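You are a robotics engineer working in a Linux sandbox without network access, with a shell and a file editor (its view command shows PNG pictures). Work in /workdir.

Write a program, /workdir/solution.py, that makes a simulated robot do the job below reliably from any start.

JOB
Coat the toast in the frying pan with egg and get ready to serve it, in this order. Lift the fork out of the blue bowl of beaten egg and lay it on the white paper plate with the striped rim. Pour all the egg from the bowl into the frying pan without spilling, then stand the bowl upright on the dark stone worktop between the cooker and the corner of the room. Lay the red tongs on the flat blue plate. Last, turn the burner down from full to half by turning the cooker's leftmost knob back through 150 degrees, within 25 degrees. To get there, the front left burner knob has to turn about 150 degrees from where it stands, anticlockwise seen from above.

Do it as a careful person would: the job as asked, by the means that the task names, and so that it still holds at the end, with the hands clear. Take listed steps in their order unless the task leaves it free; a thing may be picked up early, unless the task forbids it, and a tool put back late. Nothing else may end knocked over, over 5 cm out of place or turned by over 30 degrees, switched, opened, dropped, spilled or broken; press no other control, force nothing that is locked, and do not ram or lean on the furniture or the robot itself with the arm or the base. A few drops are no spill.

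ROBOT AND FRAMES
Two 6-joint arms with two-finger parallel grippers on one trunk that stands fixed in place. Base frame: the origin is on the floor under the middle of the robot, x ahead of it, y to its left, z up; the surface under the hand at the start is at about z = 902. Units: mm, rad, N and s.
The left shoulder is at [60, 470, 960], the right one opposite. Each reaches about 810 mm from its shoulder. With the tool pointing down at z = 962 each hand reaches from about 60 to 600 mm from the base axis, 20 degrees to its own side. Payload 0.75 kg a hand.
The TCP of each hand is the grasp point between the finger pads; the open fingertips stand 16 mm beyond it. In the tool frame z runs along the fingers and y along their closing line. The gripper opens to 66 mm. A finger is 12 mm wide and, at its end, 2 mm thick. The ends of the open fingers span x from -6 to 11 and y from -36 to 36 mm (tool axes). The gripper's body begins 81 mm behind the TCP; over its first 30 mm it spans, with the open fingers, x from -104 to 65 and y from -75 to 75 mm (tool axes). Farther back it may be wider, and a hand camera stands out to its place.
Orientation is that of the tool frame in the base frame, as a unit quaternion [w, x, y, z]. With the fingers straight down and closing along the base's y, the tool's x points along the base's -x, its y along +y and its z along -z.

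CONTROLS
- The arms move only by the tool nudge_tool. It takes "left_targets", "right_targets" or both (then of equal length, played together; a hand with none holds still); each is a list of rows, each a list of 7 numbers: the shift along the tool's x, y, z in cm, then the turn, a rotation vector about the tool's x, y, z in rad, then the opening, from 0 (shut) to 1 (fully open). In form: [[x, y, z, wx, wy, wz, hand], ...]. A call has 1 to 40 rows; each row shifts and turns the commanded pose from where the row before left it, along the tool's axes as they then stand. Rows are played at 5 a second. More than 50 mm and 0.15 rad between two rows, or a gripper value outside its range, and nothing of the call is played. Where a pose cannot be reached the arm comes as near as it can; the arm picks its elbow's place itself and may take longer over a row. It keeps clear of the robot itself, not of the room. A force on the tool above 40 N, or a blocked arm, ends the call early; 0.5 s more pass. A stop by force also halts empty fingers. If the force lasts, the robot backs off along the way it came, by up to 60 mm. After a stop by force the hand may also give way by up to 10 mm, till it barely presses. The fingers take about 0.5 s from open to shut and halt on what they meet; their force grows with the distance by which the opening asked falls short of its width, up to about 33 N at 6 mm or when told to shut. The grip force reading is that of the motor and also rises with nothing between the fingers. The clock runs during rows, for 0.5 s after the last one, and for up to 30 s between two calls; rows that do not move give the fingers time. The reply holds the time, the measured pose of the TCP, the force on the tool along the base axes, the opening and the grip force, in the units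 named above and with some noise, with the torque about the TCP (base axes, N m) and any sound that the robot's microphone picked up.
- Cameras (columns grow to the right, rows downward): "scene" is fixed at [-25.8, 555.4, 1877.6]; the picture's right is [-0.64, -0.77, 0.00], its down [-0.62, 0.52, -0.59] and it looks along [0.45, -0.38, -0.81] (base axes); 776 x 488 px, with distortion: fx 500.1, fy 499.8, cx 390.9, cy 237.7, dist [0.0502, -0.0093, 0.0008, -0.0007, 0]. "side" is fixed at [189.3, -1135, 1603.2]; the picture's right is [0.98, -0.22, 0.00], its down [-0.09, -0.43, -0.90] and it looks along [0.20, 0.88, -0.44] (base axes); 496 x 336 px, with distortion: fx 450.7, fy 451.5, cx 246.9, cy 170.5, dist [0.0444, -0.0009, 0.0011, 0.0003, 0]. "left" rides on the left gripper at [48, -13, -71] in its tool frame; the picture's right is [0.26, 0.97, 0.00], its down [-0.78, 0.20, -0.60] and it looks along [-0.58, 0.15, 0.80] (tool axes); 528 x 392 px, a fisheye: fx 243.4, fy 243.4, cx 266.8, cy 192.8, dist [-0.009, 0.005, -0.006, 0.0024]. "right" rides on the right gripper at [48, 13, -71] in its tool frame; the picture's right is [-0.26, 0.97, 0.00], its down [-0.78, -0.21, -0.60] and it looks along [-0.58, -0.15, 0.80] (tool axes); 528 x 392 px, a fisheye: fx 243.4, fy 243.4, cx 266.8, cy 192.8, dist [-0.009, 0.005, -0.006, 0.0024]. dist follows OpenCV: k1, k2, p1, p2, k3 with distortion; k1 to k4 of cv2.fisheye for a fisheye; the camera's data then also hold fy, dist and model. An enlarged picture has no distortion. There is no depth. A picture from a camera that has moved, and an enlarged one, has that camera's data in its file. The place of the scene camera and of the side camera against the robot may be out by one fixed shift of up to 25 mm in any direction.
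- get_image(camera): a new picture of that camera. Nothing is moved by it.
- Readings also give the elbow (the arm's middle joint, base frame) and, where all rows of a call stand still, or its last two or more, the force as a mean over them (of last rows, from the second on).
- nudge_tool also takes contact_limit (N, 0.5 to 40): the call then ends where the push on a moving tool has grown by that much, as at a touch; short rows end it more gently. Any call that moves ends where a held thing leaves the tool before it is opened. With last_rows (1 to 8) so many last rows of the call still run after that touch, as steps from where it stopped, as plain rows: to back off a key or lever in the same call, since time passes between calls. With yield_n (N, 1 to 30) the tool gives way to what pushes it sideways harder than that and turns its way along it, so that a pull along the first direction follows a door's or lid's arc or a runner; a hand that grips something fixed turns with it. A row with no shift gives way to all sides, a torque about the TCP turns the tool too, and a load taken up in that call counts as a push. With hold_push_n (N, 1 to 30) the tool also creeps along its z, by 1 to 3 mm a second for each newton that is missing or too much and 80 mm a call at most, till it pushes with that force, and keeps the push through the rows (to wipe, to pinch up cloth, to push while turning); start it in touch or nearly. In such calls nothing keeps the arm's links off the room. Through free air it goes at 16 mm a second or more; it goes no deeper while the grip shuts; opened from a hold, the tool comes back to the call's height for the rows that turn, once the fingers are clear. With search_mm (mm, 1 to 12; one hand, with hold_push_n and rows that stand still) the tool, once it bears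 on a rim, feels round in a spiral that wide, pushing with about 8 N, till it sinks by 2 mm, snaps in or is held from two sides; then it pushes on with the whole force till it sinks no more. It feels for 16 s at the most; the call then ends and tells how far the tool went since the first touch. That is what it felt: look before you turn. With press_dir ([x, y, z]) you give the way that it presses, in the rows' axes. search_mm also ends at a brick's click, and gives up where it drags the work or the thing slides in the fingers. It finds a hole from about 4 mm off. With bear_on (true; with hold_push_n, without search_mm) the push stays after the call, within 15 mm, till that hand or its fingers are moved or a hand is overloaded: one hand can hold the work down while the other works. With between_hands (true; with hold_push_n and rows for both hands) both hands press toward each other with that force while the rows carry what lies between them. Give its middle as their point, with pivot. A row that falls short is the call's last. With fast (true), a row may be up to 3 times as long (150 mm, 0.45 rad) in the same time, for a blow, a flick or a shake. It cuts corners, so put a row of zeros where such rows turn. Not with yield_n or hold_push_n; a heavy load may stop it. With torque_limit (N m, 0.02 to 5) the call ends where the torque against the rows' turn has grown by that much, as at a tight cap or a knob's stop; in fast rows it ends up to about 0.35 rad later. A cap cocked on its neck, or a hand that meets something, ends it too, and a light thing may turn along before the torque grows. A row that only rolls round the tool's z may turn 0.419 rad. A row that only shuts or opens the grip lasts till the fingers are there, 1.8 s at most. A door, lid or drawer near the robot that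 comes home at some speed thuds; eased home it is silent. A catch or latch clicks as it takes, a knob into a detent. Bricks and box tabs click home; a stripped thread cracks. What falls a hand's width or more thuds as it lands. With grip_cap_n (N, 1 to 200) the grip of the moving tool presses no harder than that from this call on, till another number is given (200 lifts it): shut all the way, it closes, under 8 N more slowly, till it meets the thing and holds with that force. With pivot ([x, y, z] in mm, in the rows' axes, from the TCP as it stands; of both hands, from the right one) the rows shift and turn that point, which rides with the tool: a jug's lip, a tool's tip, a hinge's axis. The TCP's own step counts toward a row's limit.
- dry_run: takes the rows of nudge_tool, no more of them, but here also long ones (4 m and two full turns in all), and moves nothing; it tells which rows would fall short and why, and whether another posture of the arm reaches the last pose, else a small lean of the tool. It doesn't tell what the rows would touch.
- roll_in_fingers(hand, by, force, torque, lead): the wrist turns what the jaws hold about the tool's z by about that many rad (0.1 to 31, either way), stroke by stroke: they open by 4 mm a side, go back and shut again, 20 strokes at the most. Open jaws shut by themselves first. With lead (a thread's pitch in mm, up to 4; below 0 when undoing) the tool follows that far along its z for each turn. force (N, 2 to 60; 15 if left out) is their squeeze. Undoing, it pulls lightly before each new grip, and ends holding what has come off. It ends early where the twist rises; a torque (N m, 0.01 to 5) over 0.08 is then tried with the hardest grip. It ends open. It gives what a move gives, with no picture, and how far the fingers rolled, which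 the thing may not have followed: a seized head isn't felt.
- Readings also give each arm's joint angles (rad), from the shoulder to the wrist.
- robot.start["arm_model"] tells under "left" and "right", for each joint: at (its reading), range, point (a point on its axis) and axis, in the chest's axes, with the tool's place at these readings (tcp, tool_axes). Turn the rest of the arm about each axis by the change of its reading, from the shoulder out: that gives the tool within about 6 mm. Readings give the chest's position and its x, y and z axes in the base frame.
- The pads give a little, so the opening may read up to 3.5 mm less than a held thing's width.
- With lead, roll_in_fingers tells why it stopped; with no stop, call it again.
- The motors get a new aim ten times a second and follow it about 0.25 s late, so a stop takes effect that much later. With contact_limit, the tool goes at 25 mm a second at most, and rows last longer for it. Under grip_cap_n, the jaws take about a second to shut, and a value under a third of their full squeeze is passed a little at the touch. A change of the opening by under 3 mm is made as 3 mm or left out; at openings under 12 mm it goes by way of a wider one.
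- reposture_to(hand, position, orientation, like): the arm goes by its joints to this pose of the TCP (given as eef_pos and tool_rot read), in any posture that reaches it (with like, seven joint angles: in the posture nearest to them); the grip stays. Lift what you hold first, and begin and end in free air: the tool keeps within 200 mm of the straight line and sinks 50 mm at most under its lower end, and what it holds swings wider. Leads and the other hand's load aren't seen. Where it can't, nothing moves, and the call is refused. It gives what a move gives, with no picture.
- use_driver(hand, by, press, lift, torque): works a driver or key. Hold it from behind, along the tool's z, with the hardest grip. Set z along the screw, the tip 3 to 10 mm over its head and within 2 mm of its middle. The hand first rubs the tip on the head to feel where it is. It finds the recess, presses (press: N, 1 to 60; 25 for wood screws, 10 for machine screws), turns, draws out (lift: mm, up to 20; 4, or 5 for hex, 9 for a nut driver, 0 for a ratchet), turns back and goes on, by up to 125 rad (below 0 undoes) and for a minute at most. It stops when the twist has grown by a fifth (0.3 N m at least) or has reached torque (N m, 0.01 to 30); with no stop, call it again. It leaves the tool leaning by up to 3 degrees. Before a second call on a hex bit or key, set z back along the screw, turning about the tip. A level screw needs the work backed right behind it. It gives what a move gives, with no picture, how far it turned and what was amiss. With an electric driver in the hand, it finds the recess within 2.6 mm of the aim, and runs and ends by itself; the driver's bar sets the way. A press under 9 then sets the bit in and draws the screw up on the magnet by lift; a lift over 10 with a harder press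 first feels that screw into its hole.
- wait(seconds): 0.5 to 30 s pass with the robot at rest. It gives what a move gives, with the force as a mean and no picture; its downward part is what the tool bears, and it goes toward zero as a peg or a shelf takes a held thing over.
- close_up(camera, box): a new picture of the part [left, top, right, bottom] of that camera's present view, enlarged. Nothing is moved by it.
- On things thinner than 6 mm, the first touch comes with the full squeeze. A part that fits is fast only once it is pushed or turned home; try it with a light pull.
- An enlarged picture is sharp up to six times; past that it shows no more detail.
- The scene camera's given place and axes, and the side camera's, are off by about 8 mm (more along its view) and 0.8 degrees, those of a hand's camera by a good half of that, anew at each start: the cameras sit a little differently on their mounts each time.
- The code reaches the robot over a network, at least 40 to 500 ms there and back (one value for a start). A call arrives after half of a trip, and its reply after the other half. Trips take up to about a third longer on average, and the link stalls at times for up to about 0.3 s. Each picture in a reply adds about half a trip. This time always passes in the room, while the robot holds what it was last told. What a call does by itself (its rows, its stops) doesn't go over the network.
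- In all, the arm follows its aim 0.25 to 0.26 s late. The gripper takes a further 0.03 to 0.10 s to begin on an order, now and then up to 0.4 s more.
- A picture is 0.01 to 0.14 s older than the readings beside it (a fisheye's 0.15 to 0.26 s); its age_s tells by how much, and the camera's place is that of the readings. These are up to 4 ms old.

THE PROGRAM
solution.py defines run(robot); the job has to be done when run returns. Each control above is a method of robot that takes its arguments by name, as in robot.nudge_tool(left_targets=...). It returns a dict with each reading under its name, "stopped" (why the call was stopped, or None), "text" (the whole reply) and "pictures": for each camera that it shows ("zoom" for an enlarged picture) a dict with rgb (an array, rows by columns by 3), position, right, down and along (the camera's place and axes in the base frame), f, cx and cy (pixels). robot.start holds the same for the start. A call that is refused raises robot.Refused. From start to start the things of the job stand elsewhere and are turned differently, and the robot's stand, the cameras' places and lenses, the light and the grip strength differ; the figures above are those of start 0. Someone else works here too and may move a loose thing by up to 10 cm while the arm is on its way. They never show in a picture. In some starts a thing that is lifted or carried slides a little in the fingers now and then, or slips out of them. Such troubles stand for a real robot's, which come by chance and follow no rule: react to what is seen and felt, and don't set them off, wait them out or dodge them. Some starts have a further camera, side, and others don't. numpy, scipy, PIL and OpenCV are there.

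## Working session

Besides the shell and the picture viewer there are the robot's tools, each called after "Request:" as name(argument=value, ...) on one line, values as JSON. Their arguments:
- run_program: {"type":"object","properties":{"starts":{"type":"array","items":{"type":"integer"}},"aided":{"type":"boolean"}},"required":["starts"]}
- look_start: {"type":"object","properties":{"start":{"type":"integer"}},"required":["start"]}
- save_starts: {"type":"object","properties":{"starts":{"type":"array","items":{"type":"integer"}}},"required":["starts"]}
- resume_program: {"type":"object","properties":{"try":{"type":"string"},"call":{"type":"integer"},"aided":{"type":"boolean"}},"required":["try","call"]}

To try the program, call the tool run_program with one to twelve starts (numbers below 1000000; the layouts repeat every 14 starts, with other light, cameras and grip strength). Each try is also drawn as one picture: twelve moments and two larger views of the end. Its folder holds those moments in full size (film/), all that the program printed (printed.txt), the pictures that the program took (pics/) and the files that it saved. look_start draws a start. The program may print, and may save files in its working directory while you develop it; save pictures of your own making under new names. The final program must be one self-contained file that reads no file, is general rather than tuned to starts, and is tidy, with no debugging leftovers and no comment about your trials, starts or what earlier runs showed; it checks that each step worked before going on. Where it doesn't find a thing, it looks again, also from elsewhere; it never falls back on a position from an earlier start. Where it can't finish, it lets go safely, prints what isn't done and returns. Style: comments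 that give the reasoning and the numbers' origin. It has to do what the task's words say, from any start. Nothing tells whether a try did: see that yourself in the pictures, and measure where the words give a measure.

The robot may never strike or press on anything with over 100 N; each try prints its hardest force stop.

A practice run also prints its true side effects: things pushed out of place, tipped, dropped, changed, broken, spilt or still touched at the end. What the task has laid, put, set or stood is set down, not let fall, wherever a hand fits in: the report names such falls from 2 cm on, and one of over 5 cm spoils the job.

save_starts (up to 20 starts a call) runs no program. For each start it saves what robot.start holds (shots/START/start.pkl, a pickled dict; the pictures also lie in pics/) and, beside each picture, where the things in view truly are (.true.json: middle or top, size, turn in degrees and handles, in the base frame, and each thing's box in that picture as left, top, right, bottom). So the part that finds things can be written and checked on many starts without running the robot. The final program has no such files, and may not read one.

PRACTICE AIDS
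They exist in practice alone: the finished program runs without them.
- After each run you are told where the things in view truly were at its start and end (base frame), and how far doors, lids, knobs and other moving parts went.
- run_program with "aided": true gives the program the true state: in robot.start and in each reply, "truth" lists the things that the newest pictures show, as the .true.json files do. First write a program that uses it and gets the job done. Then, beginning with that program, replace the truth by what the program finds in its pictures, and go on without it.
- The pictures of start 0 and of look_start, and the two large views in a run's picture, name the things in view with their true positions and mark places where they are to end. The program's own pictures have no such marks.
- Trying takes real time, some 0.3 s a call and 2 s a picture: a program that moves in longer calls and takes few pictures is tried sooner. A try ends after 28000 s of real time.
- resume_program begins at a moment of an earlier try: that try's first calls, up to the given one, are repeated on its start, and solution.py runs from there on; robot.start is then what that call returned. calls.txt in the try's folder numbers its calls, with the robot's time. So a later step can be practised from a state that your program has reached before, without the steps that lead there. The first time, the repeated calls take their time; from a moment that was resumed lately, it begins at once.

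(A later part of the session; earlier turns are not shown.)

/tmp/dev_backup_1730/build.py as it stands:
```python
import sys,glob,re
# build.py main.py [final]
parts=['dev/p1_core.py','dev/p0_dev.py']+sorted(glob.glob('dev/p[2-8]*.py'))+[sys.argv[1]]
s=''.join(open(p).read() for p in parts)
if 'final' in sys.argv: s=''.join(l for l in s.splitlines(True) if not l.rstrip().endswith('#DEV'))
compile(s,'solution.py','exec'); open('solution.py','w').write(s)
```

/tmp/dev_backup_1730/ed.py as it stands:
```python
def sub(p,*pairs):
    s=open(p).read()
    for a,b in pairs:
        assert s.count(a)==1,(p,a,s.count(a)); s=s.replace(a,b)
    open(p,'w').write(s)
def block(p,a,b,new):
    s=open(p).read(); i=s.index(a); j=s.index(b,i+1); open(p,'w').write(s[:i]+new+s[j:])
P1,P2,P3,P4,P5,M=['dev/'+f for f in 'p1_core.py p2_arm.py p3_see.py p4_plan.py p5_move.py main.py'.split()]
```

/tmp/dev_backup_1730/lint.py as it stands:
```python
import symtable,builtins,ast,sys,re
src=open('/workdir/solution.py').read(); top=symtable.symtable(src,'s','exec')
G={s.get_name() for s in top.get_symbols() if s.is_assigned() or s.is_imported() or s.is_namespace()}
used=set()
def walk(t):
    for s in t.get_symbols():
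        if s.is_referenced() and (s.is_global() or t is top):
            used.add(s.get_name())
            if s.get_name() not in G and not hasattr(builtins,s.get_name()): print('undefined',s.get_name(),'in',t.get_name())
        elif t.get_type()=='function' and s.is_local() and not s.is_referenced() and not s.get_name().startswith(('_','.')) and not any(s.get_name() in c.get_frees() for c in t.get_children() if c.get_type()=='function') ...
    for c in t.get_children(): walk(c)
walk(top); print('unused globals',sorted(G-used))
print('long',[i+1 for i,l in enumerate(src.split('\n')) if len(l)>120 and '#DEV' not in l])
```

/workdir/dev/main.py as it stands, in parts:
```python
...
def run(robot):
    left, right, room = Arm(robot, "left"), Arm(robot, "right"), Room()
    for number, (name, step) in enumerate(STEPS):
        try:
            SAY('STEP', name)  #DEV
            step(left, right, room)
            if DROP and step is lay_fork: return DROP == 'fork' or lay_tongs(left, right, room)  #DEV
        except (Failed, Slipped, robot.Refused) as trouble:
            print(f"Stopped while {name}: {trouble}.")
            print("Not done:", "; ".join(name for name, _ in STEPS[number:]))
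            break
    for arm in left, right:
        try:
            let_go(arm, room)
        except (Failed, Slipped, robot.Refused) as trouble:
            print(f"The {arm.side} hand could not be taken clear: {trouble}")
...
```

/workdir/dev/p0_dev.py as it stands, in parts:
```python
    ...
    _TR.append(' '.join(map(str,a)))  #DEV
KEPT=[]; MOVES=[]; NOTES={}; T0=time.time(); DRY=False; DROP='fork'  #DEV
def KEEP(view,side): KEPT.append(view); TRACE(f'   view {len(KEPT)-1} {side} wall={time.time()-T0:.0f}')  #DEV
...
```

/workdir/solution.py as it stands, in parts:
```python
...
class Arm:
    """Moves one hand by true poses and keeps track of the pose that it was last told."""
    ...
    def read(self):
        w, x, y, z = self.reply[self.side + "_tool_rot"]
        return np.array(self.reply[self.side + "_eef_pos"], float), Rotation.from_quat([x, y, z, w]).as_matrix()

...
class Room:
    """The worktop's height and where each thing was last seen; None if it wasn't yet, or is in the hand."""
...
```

```bash
cd /workdir; cat dev/p1_core.py
```

```text
"""Coat the toast with egg and get ready to serve it.

The arms' readings are off by some degrees, so the program first looks round with both hand cameras and
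works out the joints' zero errors from those pictures. From then on it knows where its fingers and cameras
truly are, finds each thing anew just before it reaches for it, and checks each step by eye or by feel.
Lengths are in mm, in the base frame; angles are in rad unless they go through rad().
"""
from contextlib import suppress
from types import SimpleNamespace

import cv2
import numpy as np
import scipy.sparse as sparse
from scipy import ndimage
from scipy.optimize import least_squares
from scipy.sparse.linalg import spsolve
from scipy.spatial import cKDTree
from scipy.spatial.transform import Rotation

rad = np.radians
norm = np.linalg.norm
UP = np.array([0.0, 0.0, 1.0])
DOWN = np.diag([-1.0, 1.0, -1.0])  # the tool pointing down, closing along y


class Failed(Exception):
    """A step could not be done; the text says what is amiss."""


class Slipped(Exception):
    """The shut fingers hold nothing any more; the argument is where the thing's middle last was."""


# ---------------------------------------------------------------- geometry

def unit(v):
    v = np.asarray(v, float)
    return v / (norm(v, axis=-1, keepdims=True) + 1e-12)


def turn(vector):
    """The matrix of a rotation vector."""
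    return cv2.Rodrigues(np.array(vector, float))[0]


def rotvec(R):
    return Rotation.from_matrix(R).as_rotvec()


def Rz(a):
    c, s = np.cos(a), np.sin(a)
    return np.array([[c, -s, 0], [s, c, 0], [0, 0, 1.0]])


def Ry(a):
    c, s = np.cos(a), np.sin(a)
    return np.array([[c, 0, s], [0, 1.0, 0], [-s, 0, c]])


def wrap(a, period=2 * np.pi):
    return (a + period / 2) % period - period / 2


def level(a):
    """The level unit vector(s) at heading a."""
    return np.stack([np.cos(a), np.sin(a), np.zeros_like(a, float)], -1)


def heading(v):
    return np.arctan2(v[1], v[0])


def at_height(p, z):
    return np.array([p[0], p[1], z], float)


def tool_down(yaw=0.0, lean=0.0, lean_to=0.0):
    """The tool pointing down, turned by yaw about the vertical, then its tip leaned towards heading lean_to."""
    return turn(-lean * level(lean_to + np.pi / 2)) @ Rz(yaw) @ DOWN


def between(a, b, s):
    """The pose a fraction s of the way from pose a to pose b; a pose is (position, rotation matrix)."""
    return a[0] + s * (b[0] - a[0]), a[1] @ turn(s * rotvec(a[1].T @ b[1]))


def apart(a, b):
    """The distance and the angle between two poses."""
    return np.array([norm(b[0] - a[0]), norm(rotvec(a[1].T @ b[1]))])


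def compose(a, b):
    return a[0] + a[1] @ b[0], a[1] @ b[1]


def invert(a):
    return -a[1].T @ a[0], a[1].T


def raised(pose, height):
    return pose[0] + height * UP, pose[1]


def placed(pose, points):
    """Points given in a pose's own frame, in the frame that the pose is given in."""
    return pose[0] + points @ pose[1].T


def level_gap(a, b):
    return norm((a - b)[..., :2], axis=-1)


def box_points(xs, ys, zs):
    return np.array([[x, y, z] for x in xs for y in ys for z in zs], float)


# ---------------------------------------------------------------- the arms' kinematics

# Link lengths as robot.start["arm_model"] gives them: the elbow lies 300 along and 60 beside the upper arm.
UPPER, FOREARM, HAND = np.array([60.0, 0.0, 300.0]), 300.0, 200.0
UPPER_LEN, UPPER_BEND = norm(UPPER), np.arctan2(UPPER[0], UPPER[2])
JOINTS = [0, 1, 3, 4, 5, 6]  # the third of the seven readings is no joint
# How far each joint gives under the arm's weight, in rad per mm of lever (fitted to pictures of the room).
SAG = np.array([0.0, 0.0, 6e-5, 0.0, 0.0, 0.0])


class Chain:
    """One arm's joints, and the errors of its readings as far as they have been worked out."""

    def __init__(self, side, model, chest):
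        self.shoulder = np.array(chest, float) + model["point"][1]
        self.mirror = -1.0 if side == "left" else 1.0  # the left arm's rolling joints count the other way
        self.limits = np.array(model["range"], float)[JOINTS]
        # Zero errors of the six joints, then shift and turn of the camera on its mount.
        self.errors, self.shift = np.zeros(12), np.zeros(3)

    def forward(self, q):
        """The TCP's position and rotation, the elbow and the wrist."""
        m = self.mirror
        R = Rz(m * q[0]) @ Ry(q[1])
        elbow = self.shoulder + R @ UPPER
        R = R @ Ry(q[2])
        wrist = elbow + R[:, 2] * FOREARM
        R = R @ Rz(m * q[3]) @ Ry(q[4]) @ Rz(m * q[5])
        return wrist + R[:, 2] * HAND, R, elbow, wrist

    def stretch(self, p, R):
        """The distance from shoulder to wrist; the straight arm gives 606."""
        return norm(p - R[:, 2] * HAND - self.shoulder)

    def inverse(self, p, R):
        """The joint angles with the elbow up and the wrist bent down; out of reach, those of the straight arm."""
        w = p - R[:, 2] * HAND - self.shoulder
        bend = np.arccos(np.clip((w @ w - UPPER_LEN ** 2 - FOREARM ** 2) / (2 * UPPER_LEN * FOREARM), -1, 1))
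        lift = np.arctan2(np.hypot(w[0], w[1]), w[2]) - np.arctan2(FOREARM * np.sin(bend),
                                                                   UPPER_LEN + FOREARM * np.cos(bend))
        M = (Rz(heading(w)) @ Ry(lift + bend)).T @ R
        m = self.mirror
        return np.array([m * heading(w), lift - UPPER_BEND, bend + UPPER_BEND, m * np.arctan2(M[1, 2], M[0, 2]),
                         np.arccos(np.clip(M[2, 2], -1, 1)), m * np.arctan2(M[2, 1], -M[2, 0])])

    def joint_error(self, q, errors):
        p, R, elbow, wrist = self.forward(q)
        lever = level(self.mirror * q[0]) @ ((p + wrist) / 2 - elbow)
        return errors[:6] + SAG * lever

    def adopt(self, errors):
        """Pictures leave a shift of the whole arm open. It is chosen so that the fingertips are read rightly in a
        plain pose ahead of the shoulder, which brings both arms into one frame within a few mm."""
        self.errors, self.shift = errors, np.zeros(3)
        plain = self.shoulder + [340, 0, 40]
        self.shift = plain - self.true_pose(plain, DOWN)[0]

    def true_pose(self, p, R, errors=None):
        """Where the tool is when it is read at (p, R)."""
        q = self.inverse(p, R)
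        p, R = self.forward(q + self.joint_error(q, self.errors if errors is None else errors))[:2]
        return p + self.shift, R

    def readings(self, p, R):
        """The joint angles that are read when the tool is truly at (p, R)."""
        q = self.inverse(p - self.shift, R)
        return q - self.joint_error(q, self.errors)

    def camera_pose(self, read, mount, errors):
        p, R = self.true_pose(*read, errors)
        return p + R @ (mount[0] + errors[6:9]), R @ turn(errors[9:]) @ mount[1]

    def margin(self, p, R):
        """How comfortably a true pose is reached: mm of spare stretch, or of joint travel at the hand's length."""
        q = self.readings(p, R)
        spare = np.minimum(q - self.limits[:, 0], self.limits[:, 1] - q)[[0, 1, 3, 4, 5]].min()
        straight_wrist = q[4] - 0.15  # there the two rolling joints would have to flip
        return min(UPPER_LEN + FOREARM - self.stretch(p - self.shift, R), HAND * min(spare, straight_wrist))

    def passes_end(self, poses):
        """Whether the last joint would have to pass its end to go through these closely spaced poses."""
        return np.abs(np.diff([self.readings(*pose)[5] for pose in poses])).max() > np.pi

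    def way_margin(self, a, b):
        """The least margin on the straight way between two poses."""
        way = [between(a, b, s) for s in np.linspace(0, 1, 7)]
        return -np.inf if self.passes_end(way) else min(self.margin(*pose) for pose in way[1:-1])


# ---------------------------------------------------------------- pictures

# Shares of a colour in the whole brightness, so that they hold in any light; the 40 tames the grain in the dark.
COLOURS = {
    "blue": lambda r, g, b: (b - r) / (r + g + b + 40),
    "deep blue": lambda r, g, b: np.clip((b - r) / (r + g + b + 40), 0, 0.15),  # shading on blue then makes no edge
    "yellow": lambda r, g, b: (np.minimum(r, g) - b) / (r + g + b + 40),
    "golden": lambda r, g, b: np.minimum(r - b, 3 * (r - g) - 1.5 * (g - b)) / (r + g + b + 100),  # toast, wood
    "red": lambda r, g, b: (r - np.maximum(g, b)) / (r + g + b + 40),
    "white": lambda r, g, b: np.minimum(np.minimum(r, g), b) / 255,
    "light": lambda r, g, b: (r + g + b) / 765,
    "r+g": lambda r, g, b: (r + g) / 510,
    "b-r": lambda r, g, b: (b - r) / 255,
}

# One finger as four cross-sections (tool axes, y from its inner face), measured in pictures, plus 2 mm all round.
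FINGER = np.array([[[x, y, z] for x in xs for y in ys] for z, xs, ys in [
    (18, (-7, 11), (-2, 5)), (0, (-12, 17), (-2, 12)), (-45, (-27, 34), (1, 29)), (-78, (-22, 32), (4, 34))]], float)


class View:
    """A hand camera's fisheye picture with the camera's pose (C, R), which follows the arm's calibration."""

    def __init__(self, picture, chain, read, opening):
        self.rgb = np.ascontiguousarray(picture["rgb"])
        self.f = np.array([picture["f"], picture["fy"]], float)
        self.centre = np.array([picture["cx"], picture["cy"]], float)
        self.dist = np.r_[picture["dist"][::-1], 1]
        axes = Rotation.from_matrix(np.array([picture[k] for k in ("right", "down", "along")]).T).as_matrix()
        self.chain, self.read, self.opening = chain, read, opening
        self.mount = compose(invert(read), (np.array(picture["position"], float), axes))
        self.place()

    def place(self):
        self.C, self.R = self.chain.camera_pose(self.read, self.mount, self.chain.errors)
        self.tool = self.chain.true_pose(*self.read)
        self.layers = {}

    def layer(self, name):
        """One of the COLOURS as an image, with NaN where the fingers or the lens's black corners hide the room."""
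        if name not in self.layers:
            image = COLOURS[name](*self.rgb.astype(np.float32).transpose(2, 0, 1))
            self.layers[name] = np.where(self.hidden(), np.float32("nan"), image)
        return self.layers[name]

    def hidden(self):
        if "hidden" not in self.layers:
            rows, columns = np.indices(self.rgb.shape[:2])
            mask = (np.hypot(columns - self.centre[0], rows - self.centre[1]) > 1.08 * self.f[0]).astype(np.uint8)
            for side in (-1, 1):
                corners = placed(self.tool, (FINGER + [0, self.opening / 2, 0]) * [1, side, 1])
                # Straight edges bend in a fisheye, so the finger is filled in as many thin slices.
                steps = np.linspace(0, len(corners) - 1, 25)
                slices = [corners[int(s)] + s % 1 * (corners[int(np.ceil(s))] - corners[int(s)]) for s in steps]
                for pair in zip(slices, slices[1:]):
                    pixels = np.clip(self.project(np.vstack(pair)), -3000, 3000).astype(np.int32)
                    cv2.fillConvexPoly(mask, cv2.convexHull(pixels), 1)
            self.layers["hidden"] = mask > 0
        return self.layers["hidden"]

    def bearings(self, pixels):
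        """Unit rays through pixels, in the camera's axes."""
        xy = (np.asarray(pixels, float).reshape(-1, 2) - self.centre) / self.f
        a = bent = norm(xy, axis=1) + 1e-12
        for _ in range(6):
            a = bent / np.polyval(self.dist, a * a)
        return np.c_[xy * (np.sin(a) / bent)[:, None], np.cos(a)]

    def project(self, points):
        c = (points - self.C) @ self.R
        r = norm(c[..., :2], axis=-1, keepdims=True) + 1e-12
        a = np.minimum(np.arctan2(r, c[..., 2:]), 1.5)
        return c[..., :2] * a * np.polyval(self.dist, a * a) / r * self.f + self.centre

    def sample(self, points, name=None):
        """A layer's values at a 2-D grid of points, NaN where they aren't seen."""
        uv = self.project(points).astype(np.float32)
        if name is None: return cv2.remap(self.rgb, uv[..., 0], uv[..., 1], cv2.INTER_LINEAR)  #DEV
        return cv2.remap(self.layer(name), uv[..., 0], uv[..., 1], cv2.INTER_LINEAR, borderValue=float("nan"))


# ---------------------------------------------------------------- calibration

def feature_tracks(views):
    """Points of the room seen in three views or more, as lists of (view number, bearing)."""
    sift = cv2.SIFT_create(nfeatures=1500, contrastThreshold=0.012, enable_precise_upscale=True)
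    found = []
    for view in views:
        keys, desc = sift.detectAndCompute(cv2.cvtColor(view.rgb, cv2.COLOR_RGB2GRAY), None)
        if desc is None:
            keys, desc = [], np.zeros((0, 128), np.float32)
        pixels = np.array([k.pt for k in keys]).reshape(-1, 2)
        found.append((pixels, view.bearings(pixels), np.sqrt(desc / (desc.sum(1, keepdims=True) + 1e-6))))
    parent = {}

    def root(node):
        while parent.setdefault(node, node) != node:
            node = parent[node]
        return node

    for i, (pix_i, ray_i, desc_i) in enumerate(found):
        for j, (pix_j, ray_j, desc_j) in enumerate(found[:i]):
            if min(len(pix_i), len(pix_j)) < 20:
                continue
            alike = desc_i @ desc_j.T
            a, b = np.arange(len(pix_i)), alike.argmax(1)
            second, best = np.sqrt(np.maximum(2 - 2 * np.partition(alike, -2, axis=1)[:, -2:], 1e-9)).T
            keep = (alike.argmax(0)[b] == a) & (best < 0.8 * second)  # mutual, and Lowe's ratio test
            keep &= norm(pix_i - pix_j[b], axis=1) > 3  # what stays put in the picture is the fingers
            wi, wj = ray_i @ views[i].R.T, ray_j[b] @ views[j].R.T
            # The readings are good to some degrees (0.15 rad allowed), which already rules out wild matches.
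            keep &= np.abs((unit(np.cross(wi, views[j].C - views[i].C)) * wj).sum(1)) < 0.15
            keep &= ((wi * wj).sum(1) > 0.6) & (ray_i[:, 2] > 0.3) & (ray_j[b, 2] > 0.3)
            a, b = a[keep], b[keep]
            if len(a) < 14:
                continue
            inliers = cv2.findEssentialMat(ray_i[a, :2] / ray_i[a, 2:], ray_j[b, :2] / ray_j[b, 2:], np.eye(3),
                                           cv2.USAC_MAGSAC, 0.999, 0.004)[1]  # 0.004 rad is one pixel
            if inliers is not None and inliers.sum() >= 12:
                for u, v in zip(a[inliers.ravel() > 0], b[inliers.ravel() > 0]):
                    parent[root((i, u))] = root((j, v))
    groups = {}
    for node in list(parent):
        groups.setdefault(root(node), []).append(node)
    return [[(i, found[i][1][u]) for i, u in group] for group in groups.values()
            if len(group) >= 3 and len({i for i, _ in group}) == len(group)]


def calibrate(chain, views):
    """Bundle adjustment: find the joint and mount errors under which all views agree on the room's points.

    Returns, for each view, how many of its points then lie within a pixel of where they should.
    """
    points, seen_in, seen_point, bearings = [], [], [], []
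    for track in feature_tracks(views):
        origins = np.array([views[i].C for i, _ in track])
        rays = np.array([views[i].R @ b for i, b in track])
        across = np.eye(3) - rays[:, :, None] * rays[:, None, :]
        if np.linalg.eigvalsh(across.sum(0))[0] < 0.01:  # rays nearly parallel: no depth
            continue
        x = np.linalg.solve(across.sum(0), np.einsum("nij,nj->i", across, origins))
        if (unit(x - origins) * rays).sum(1).min() > 0.98 and norm(x - origins, axis=1).min() > 80:
            seen_in += [i for i, _ in track]
            bearings += [b for _, b in track]
            seen_point += [len(points)] * len(track)
            points.append(x)
    n = len(views)
    if len(points) < 30:
        return np.zeros(n, int)
    X, vi, pi, bearings = np.array(points), np.array(seen_in), np.array(seen_point), np.array(bearings)
    errors, own = chain.errors.copy(), np.zeros((n, 6))
    # Expected sizes: the task's 2 to 6 degrees come from the wrist; a mount is off by some mm and half a degree.
    # Each view may also stray from the model by a little (own), for the play in the gears.
    spread = np.r_[rad([0.1, 0.7, 0.7, 3, 3, 3]), [5] * 3, rad([0.4] * 3),
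                   np.tile([0.5] * 3 + [rad(0.08)] * 3, n), np.full(X.size, 1e3)]
    steps = np.r_[[1e-4] * 6, [1e-2] * 3, [1e-4] * 3]
    columns = np.c_[np.tile(np.arange(12), (len(vi), 1)), 12 + vi[:, None] * 6 + np.arange(6),
                    12 + own.size + pi[:, None] * 3 + np.arange(3)]
    f = views[0].f[0]
    for round_ in range(25):
        C, R, slope = np.zeros((n, 3)), np.zeros((n, 3, 3)), np.zeros((n, 6, 12))
        for i, v in enumerate(views):
            c, r = chain.camera_pose(v.read, v.mount, errors)
            for k, h in enumerate(steps):
                ck, rk = chain.camera_pose(v.read, v.mount, errors + h * np.eye(12)[k])
                d = rk @ r.T
                slope[i, :, k] = np.r_[ck - c, d[2, 1], d[0, 2], d[1, 0]] / h
            C[i], R[i] = c + own[i, :3], turn(own[i, 3:]) @ r
        to_point = X[pi] - C[vi]
        u, w = unit(to_point), np.einsum("nij,nj->ni", R[vi], bearings)
        miss = norm(u - w, axis=1) * f
        # A Cauchy loss that narrows from 10 pixels to 0.6; a good feature is right to 0.4 pixels.
        weight = f / 0.4 / np.sqrt(1 + (miss / max(0.6, 10 * 0.75 ** round_)) ** 2)
        by_point = (np.eye(3) - u[:, :, None] * u[:, None, :]) / norm(to_point, axis=1)[:, None, None]
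        by_pose = np.concatenate([-by_point, np.cross(np.eye(3), w[:, None, :])], 2)
        blocks = np.concatenate([by_pose @ slope[vi], by_pose, by_point], 2) * weight[:, None, None]
        J = sparse.csr_matrix((blocks.ravel(), (np.repeat(np.arange(3 * len(vi)), 21),
                                                np.repeat(columns, 3, 0).ravel())), (3 * len(vi), len(spread)))
        prior = np.r_[errors, own.ravel(), np.zeros(X.size)] / spread ** 2
        change = -spsolve((J.T @ J + sparse.diags(spread ** -2)).tocsc(),
                          J.T @ ((u - w) * weight[:, None]).ravel() + prior)
        errors += change[:12]
        own += change[12:12 + own.size].reshape(own.shape)
        X += change[-X.size:].reshape(X.shape)
    chain.adopt(errors)
    for view in views:
        view.place()
    calibrate.debug = dict(X=X, own=own, miss=miss, vi=vi, pi=pi)  #DEV
    return np.bincount(vi[miss < 1], minlength=n)
```

```bash
cd /workdir; cp -r dev /tmp/dev_backup_1810; sed -i "s/DROP='fork'/DROP=False/" dev/p0_dev.py; python3 - <<'E'
exec(open('dev/ed.py').read())
sub(M,("""    left, right, room = Arm(robot, "left"), Arm(robot, "right"), Room()
""","""    left, right, room = Arm(robot, "left"), Arm(robot, "right"), Room()
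    troubles = Failed, Slipped, robot.Refused, ValueError, cv2.error  # the last two: a fit on a hopeless picture
"""),
("""        except (Failed, Slipped, robot.Refused) as trouble:
            print(f"Stopped""","""        except troubles as trouble:
            print(f"Stopped"""),
("""        except (Failed, Slipped, robot.Refused) as trouble:
            print(f"The {arm""","""        except troubles as trouble:
            print(f"The {arm"""))
E
python3 dev/build.py dev/main.py final; python3 dev/lint.py; wc solution.py; grep -n "DEV\|debug\|SAY\|DROP\|DRY\|truth\|open(" solution.py; python3 -c "import ast;ast.parse(open('solution.py').read())"; python3 -m pyflakes solution.py 2>/dev/null; grep -n "start\b" solution.py | head -30
```

```text
unused local ys in box_points
unused local zs in box_points
unused local R in joint_error
unused local self in passes_end
unused local a in way_margin
unused local b in way_margin
unused local b in lambda
unused local g in lambda
unused local lip_at in pours_for
unused local line in best_turn
unused local contact in best_turn
unused local p in genexpr
unused local R in genexpr
unused local fallen in seek_tongs
unused local room in lambda
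unused local right in lay_fork
unused local right in stand_bowl
unused local left in lay_tongs
unused local right in turn_knob
unused globals ['run', 'ys', 'z']
long []
 1759 11841 88809 solution.py
119:# Link lengths as robot.start["arm_model"] gives them: the elbow lies 300 along and 60 beside the upper arm.
406:        self.chain = Chain(side, robot.start["arm_model"][side], robot.start["chest position"])
407:        self.reply = robot.start
443:        start, told, rows = self.pose, self.told, []
446:            n = int(np.ceil(5 * max(*apart(start, pose) / [speed, spin], 0.01)))
448:                q = self.chain.readings(*between(start, pose, k / n))
457:            start = pose
1144:            start = pour_pose(arm, room, grip, BOWL_BODY, pour, 0.0)[0]
1145:            spare, angle = arm.chain.way_margin(compose(bowl, grip), compose(start, grip)), apart(bowl, start)[1]
1609:        start = pour_pose(left, room, held.grip, held.points, pour, 0.0)[0]
1610:        travel(left, room, compose(start, held.grip), gap=24, speed=70, spin=0.3)  # slowly: the egg mustn't slop
```

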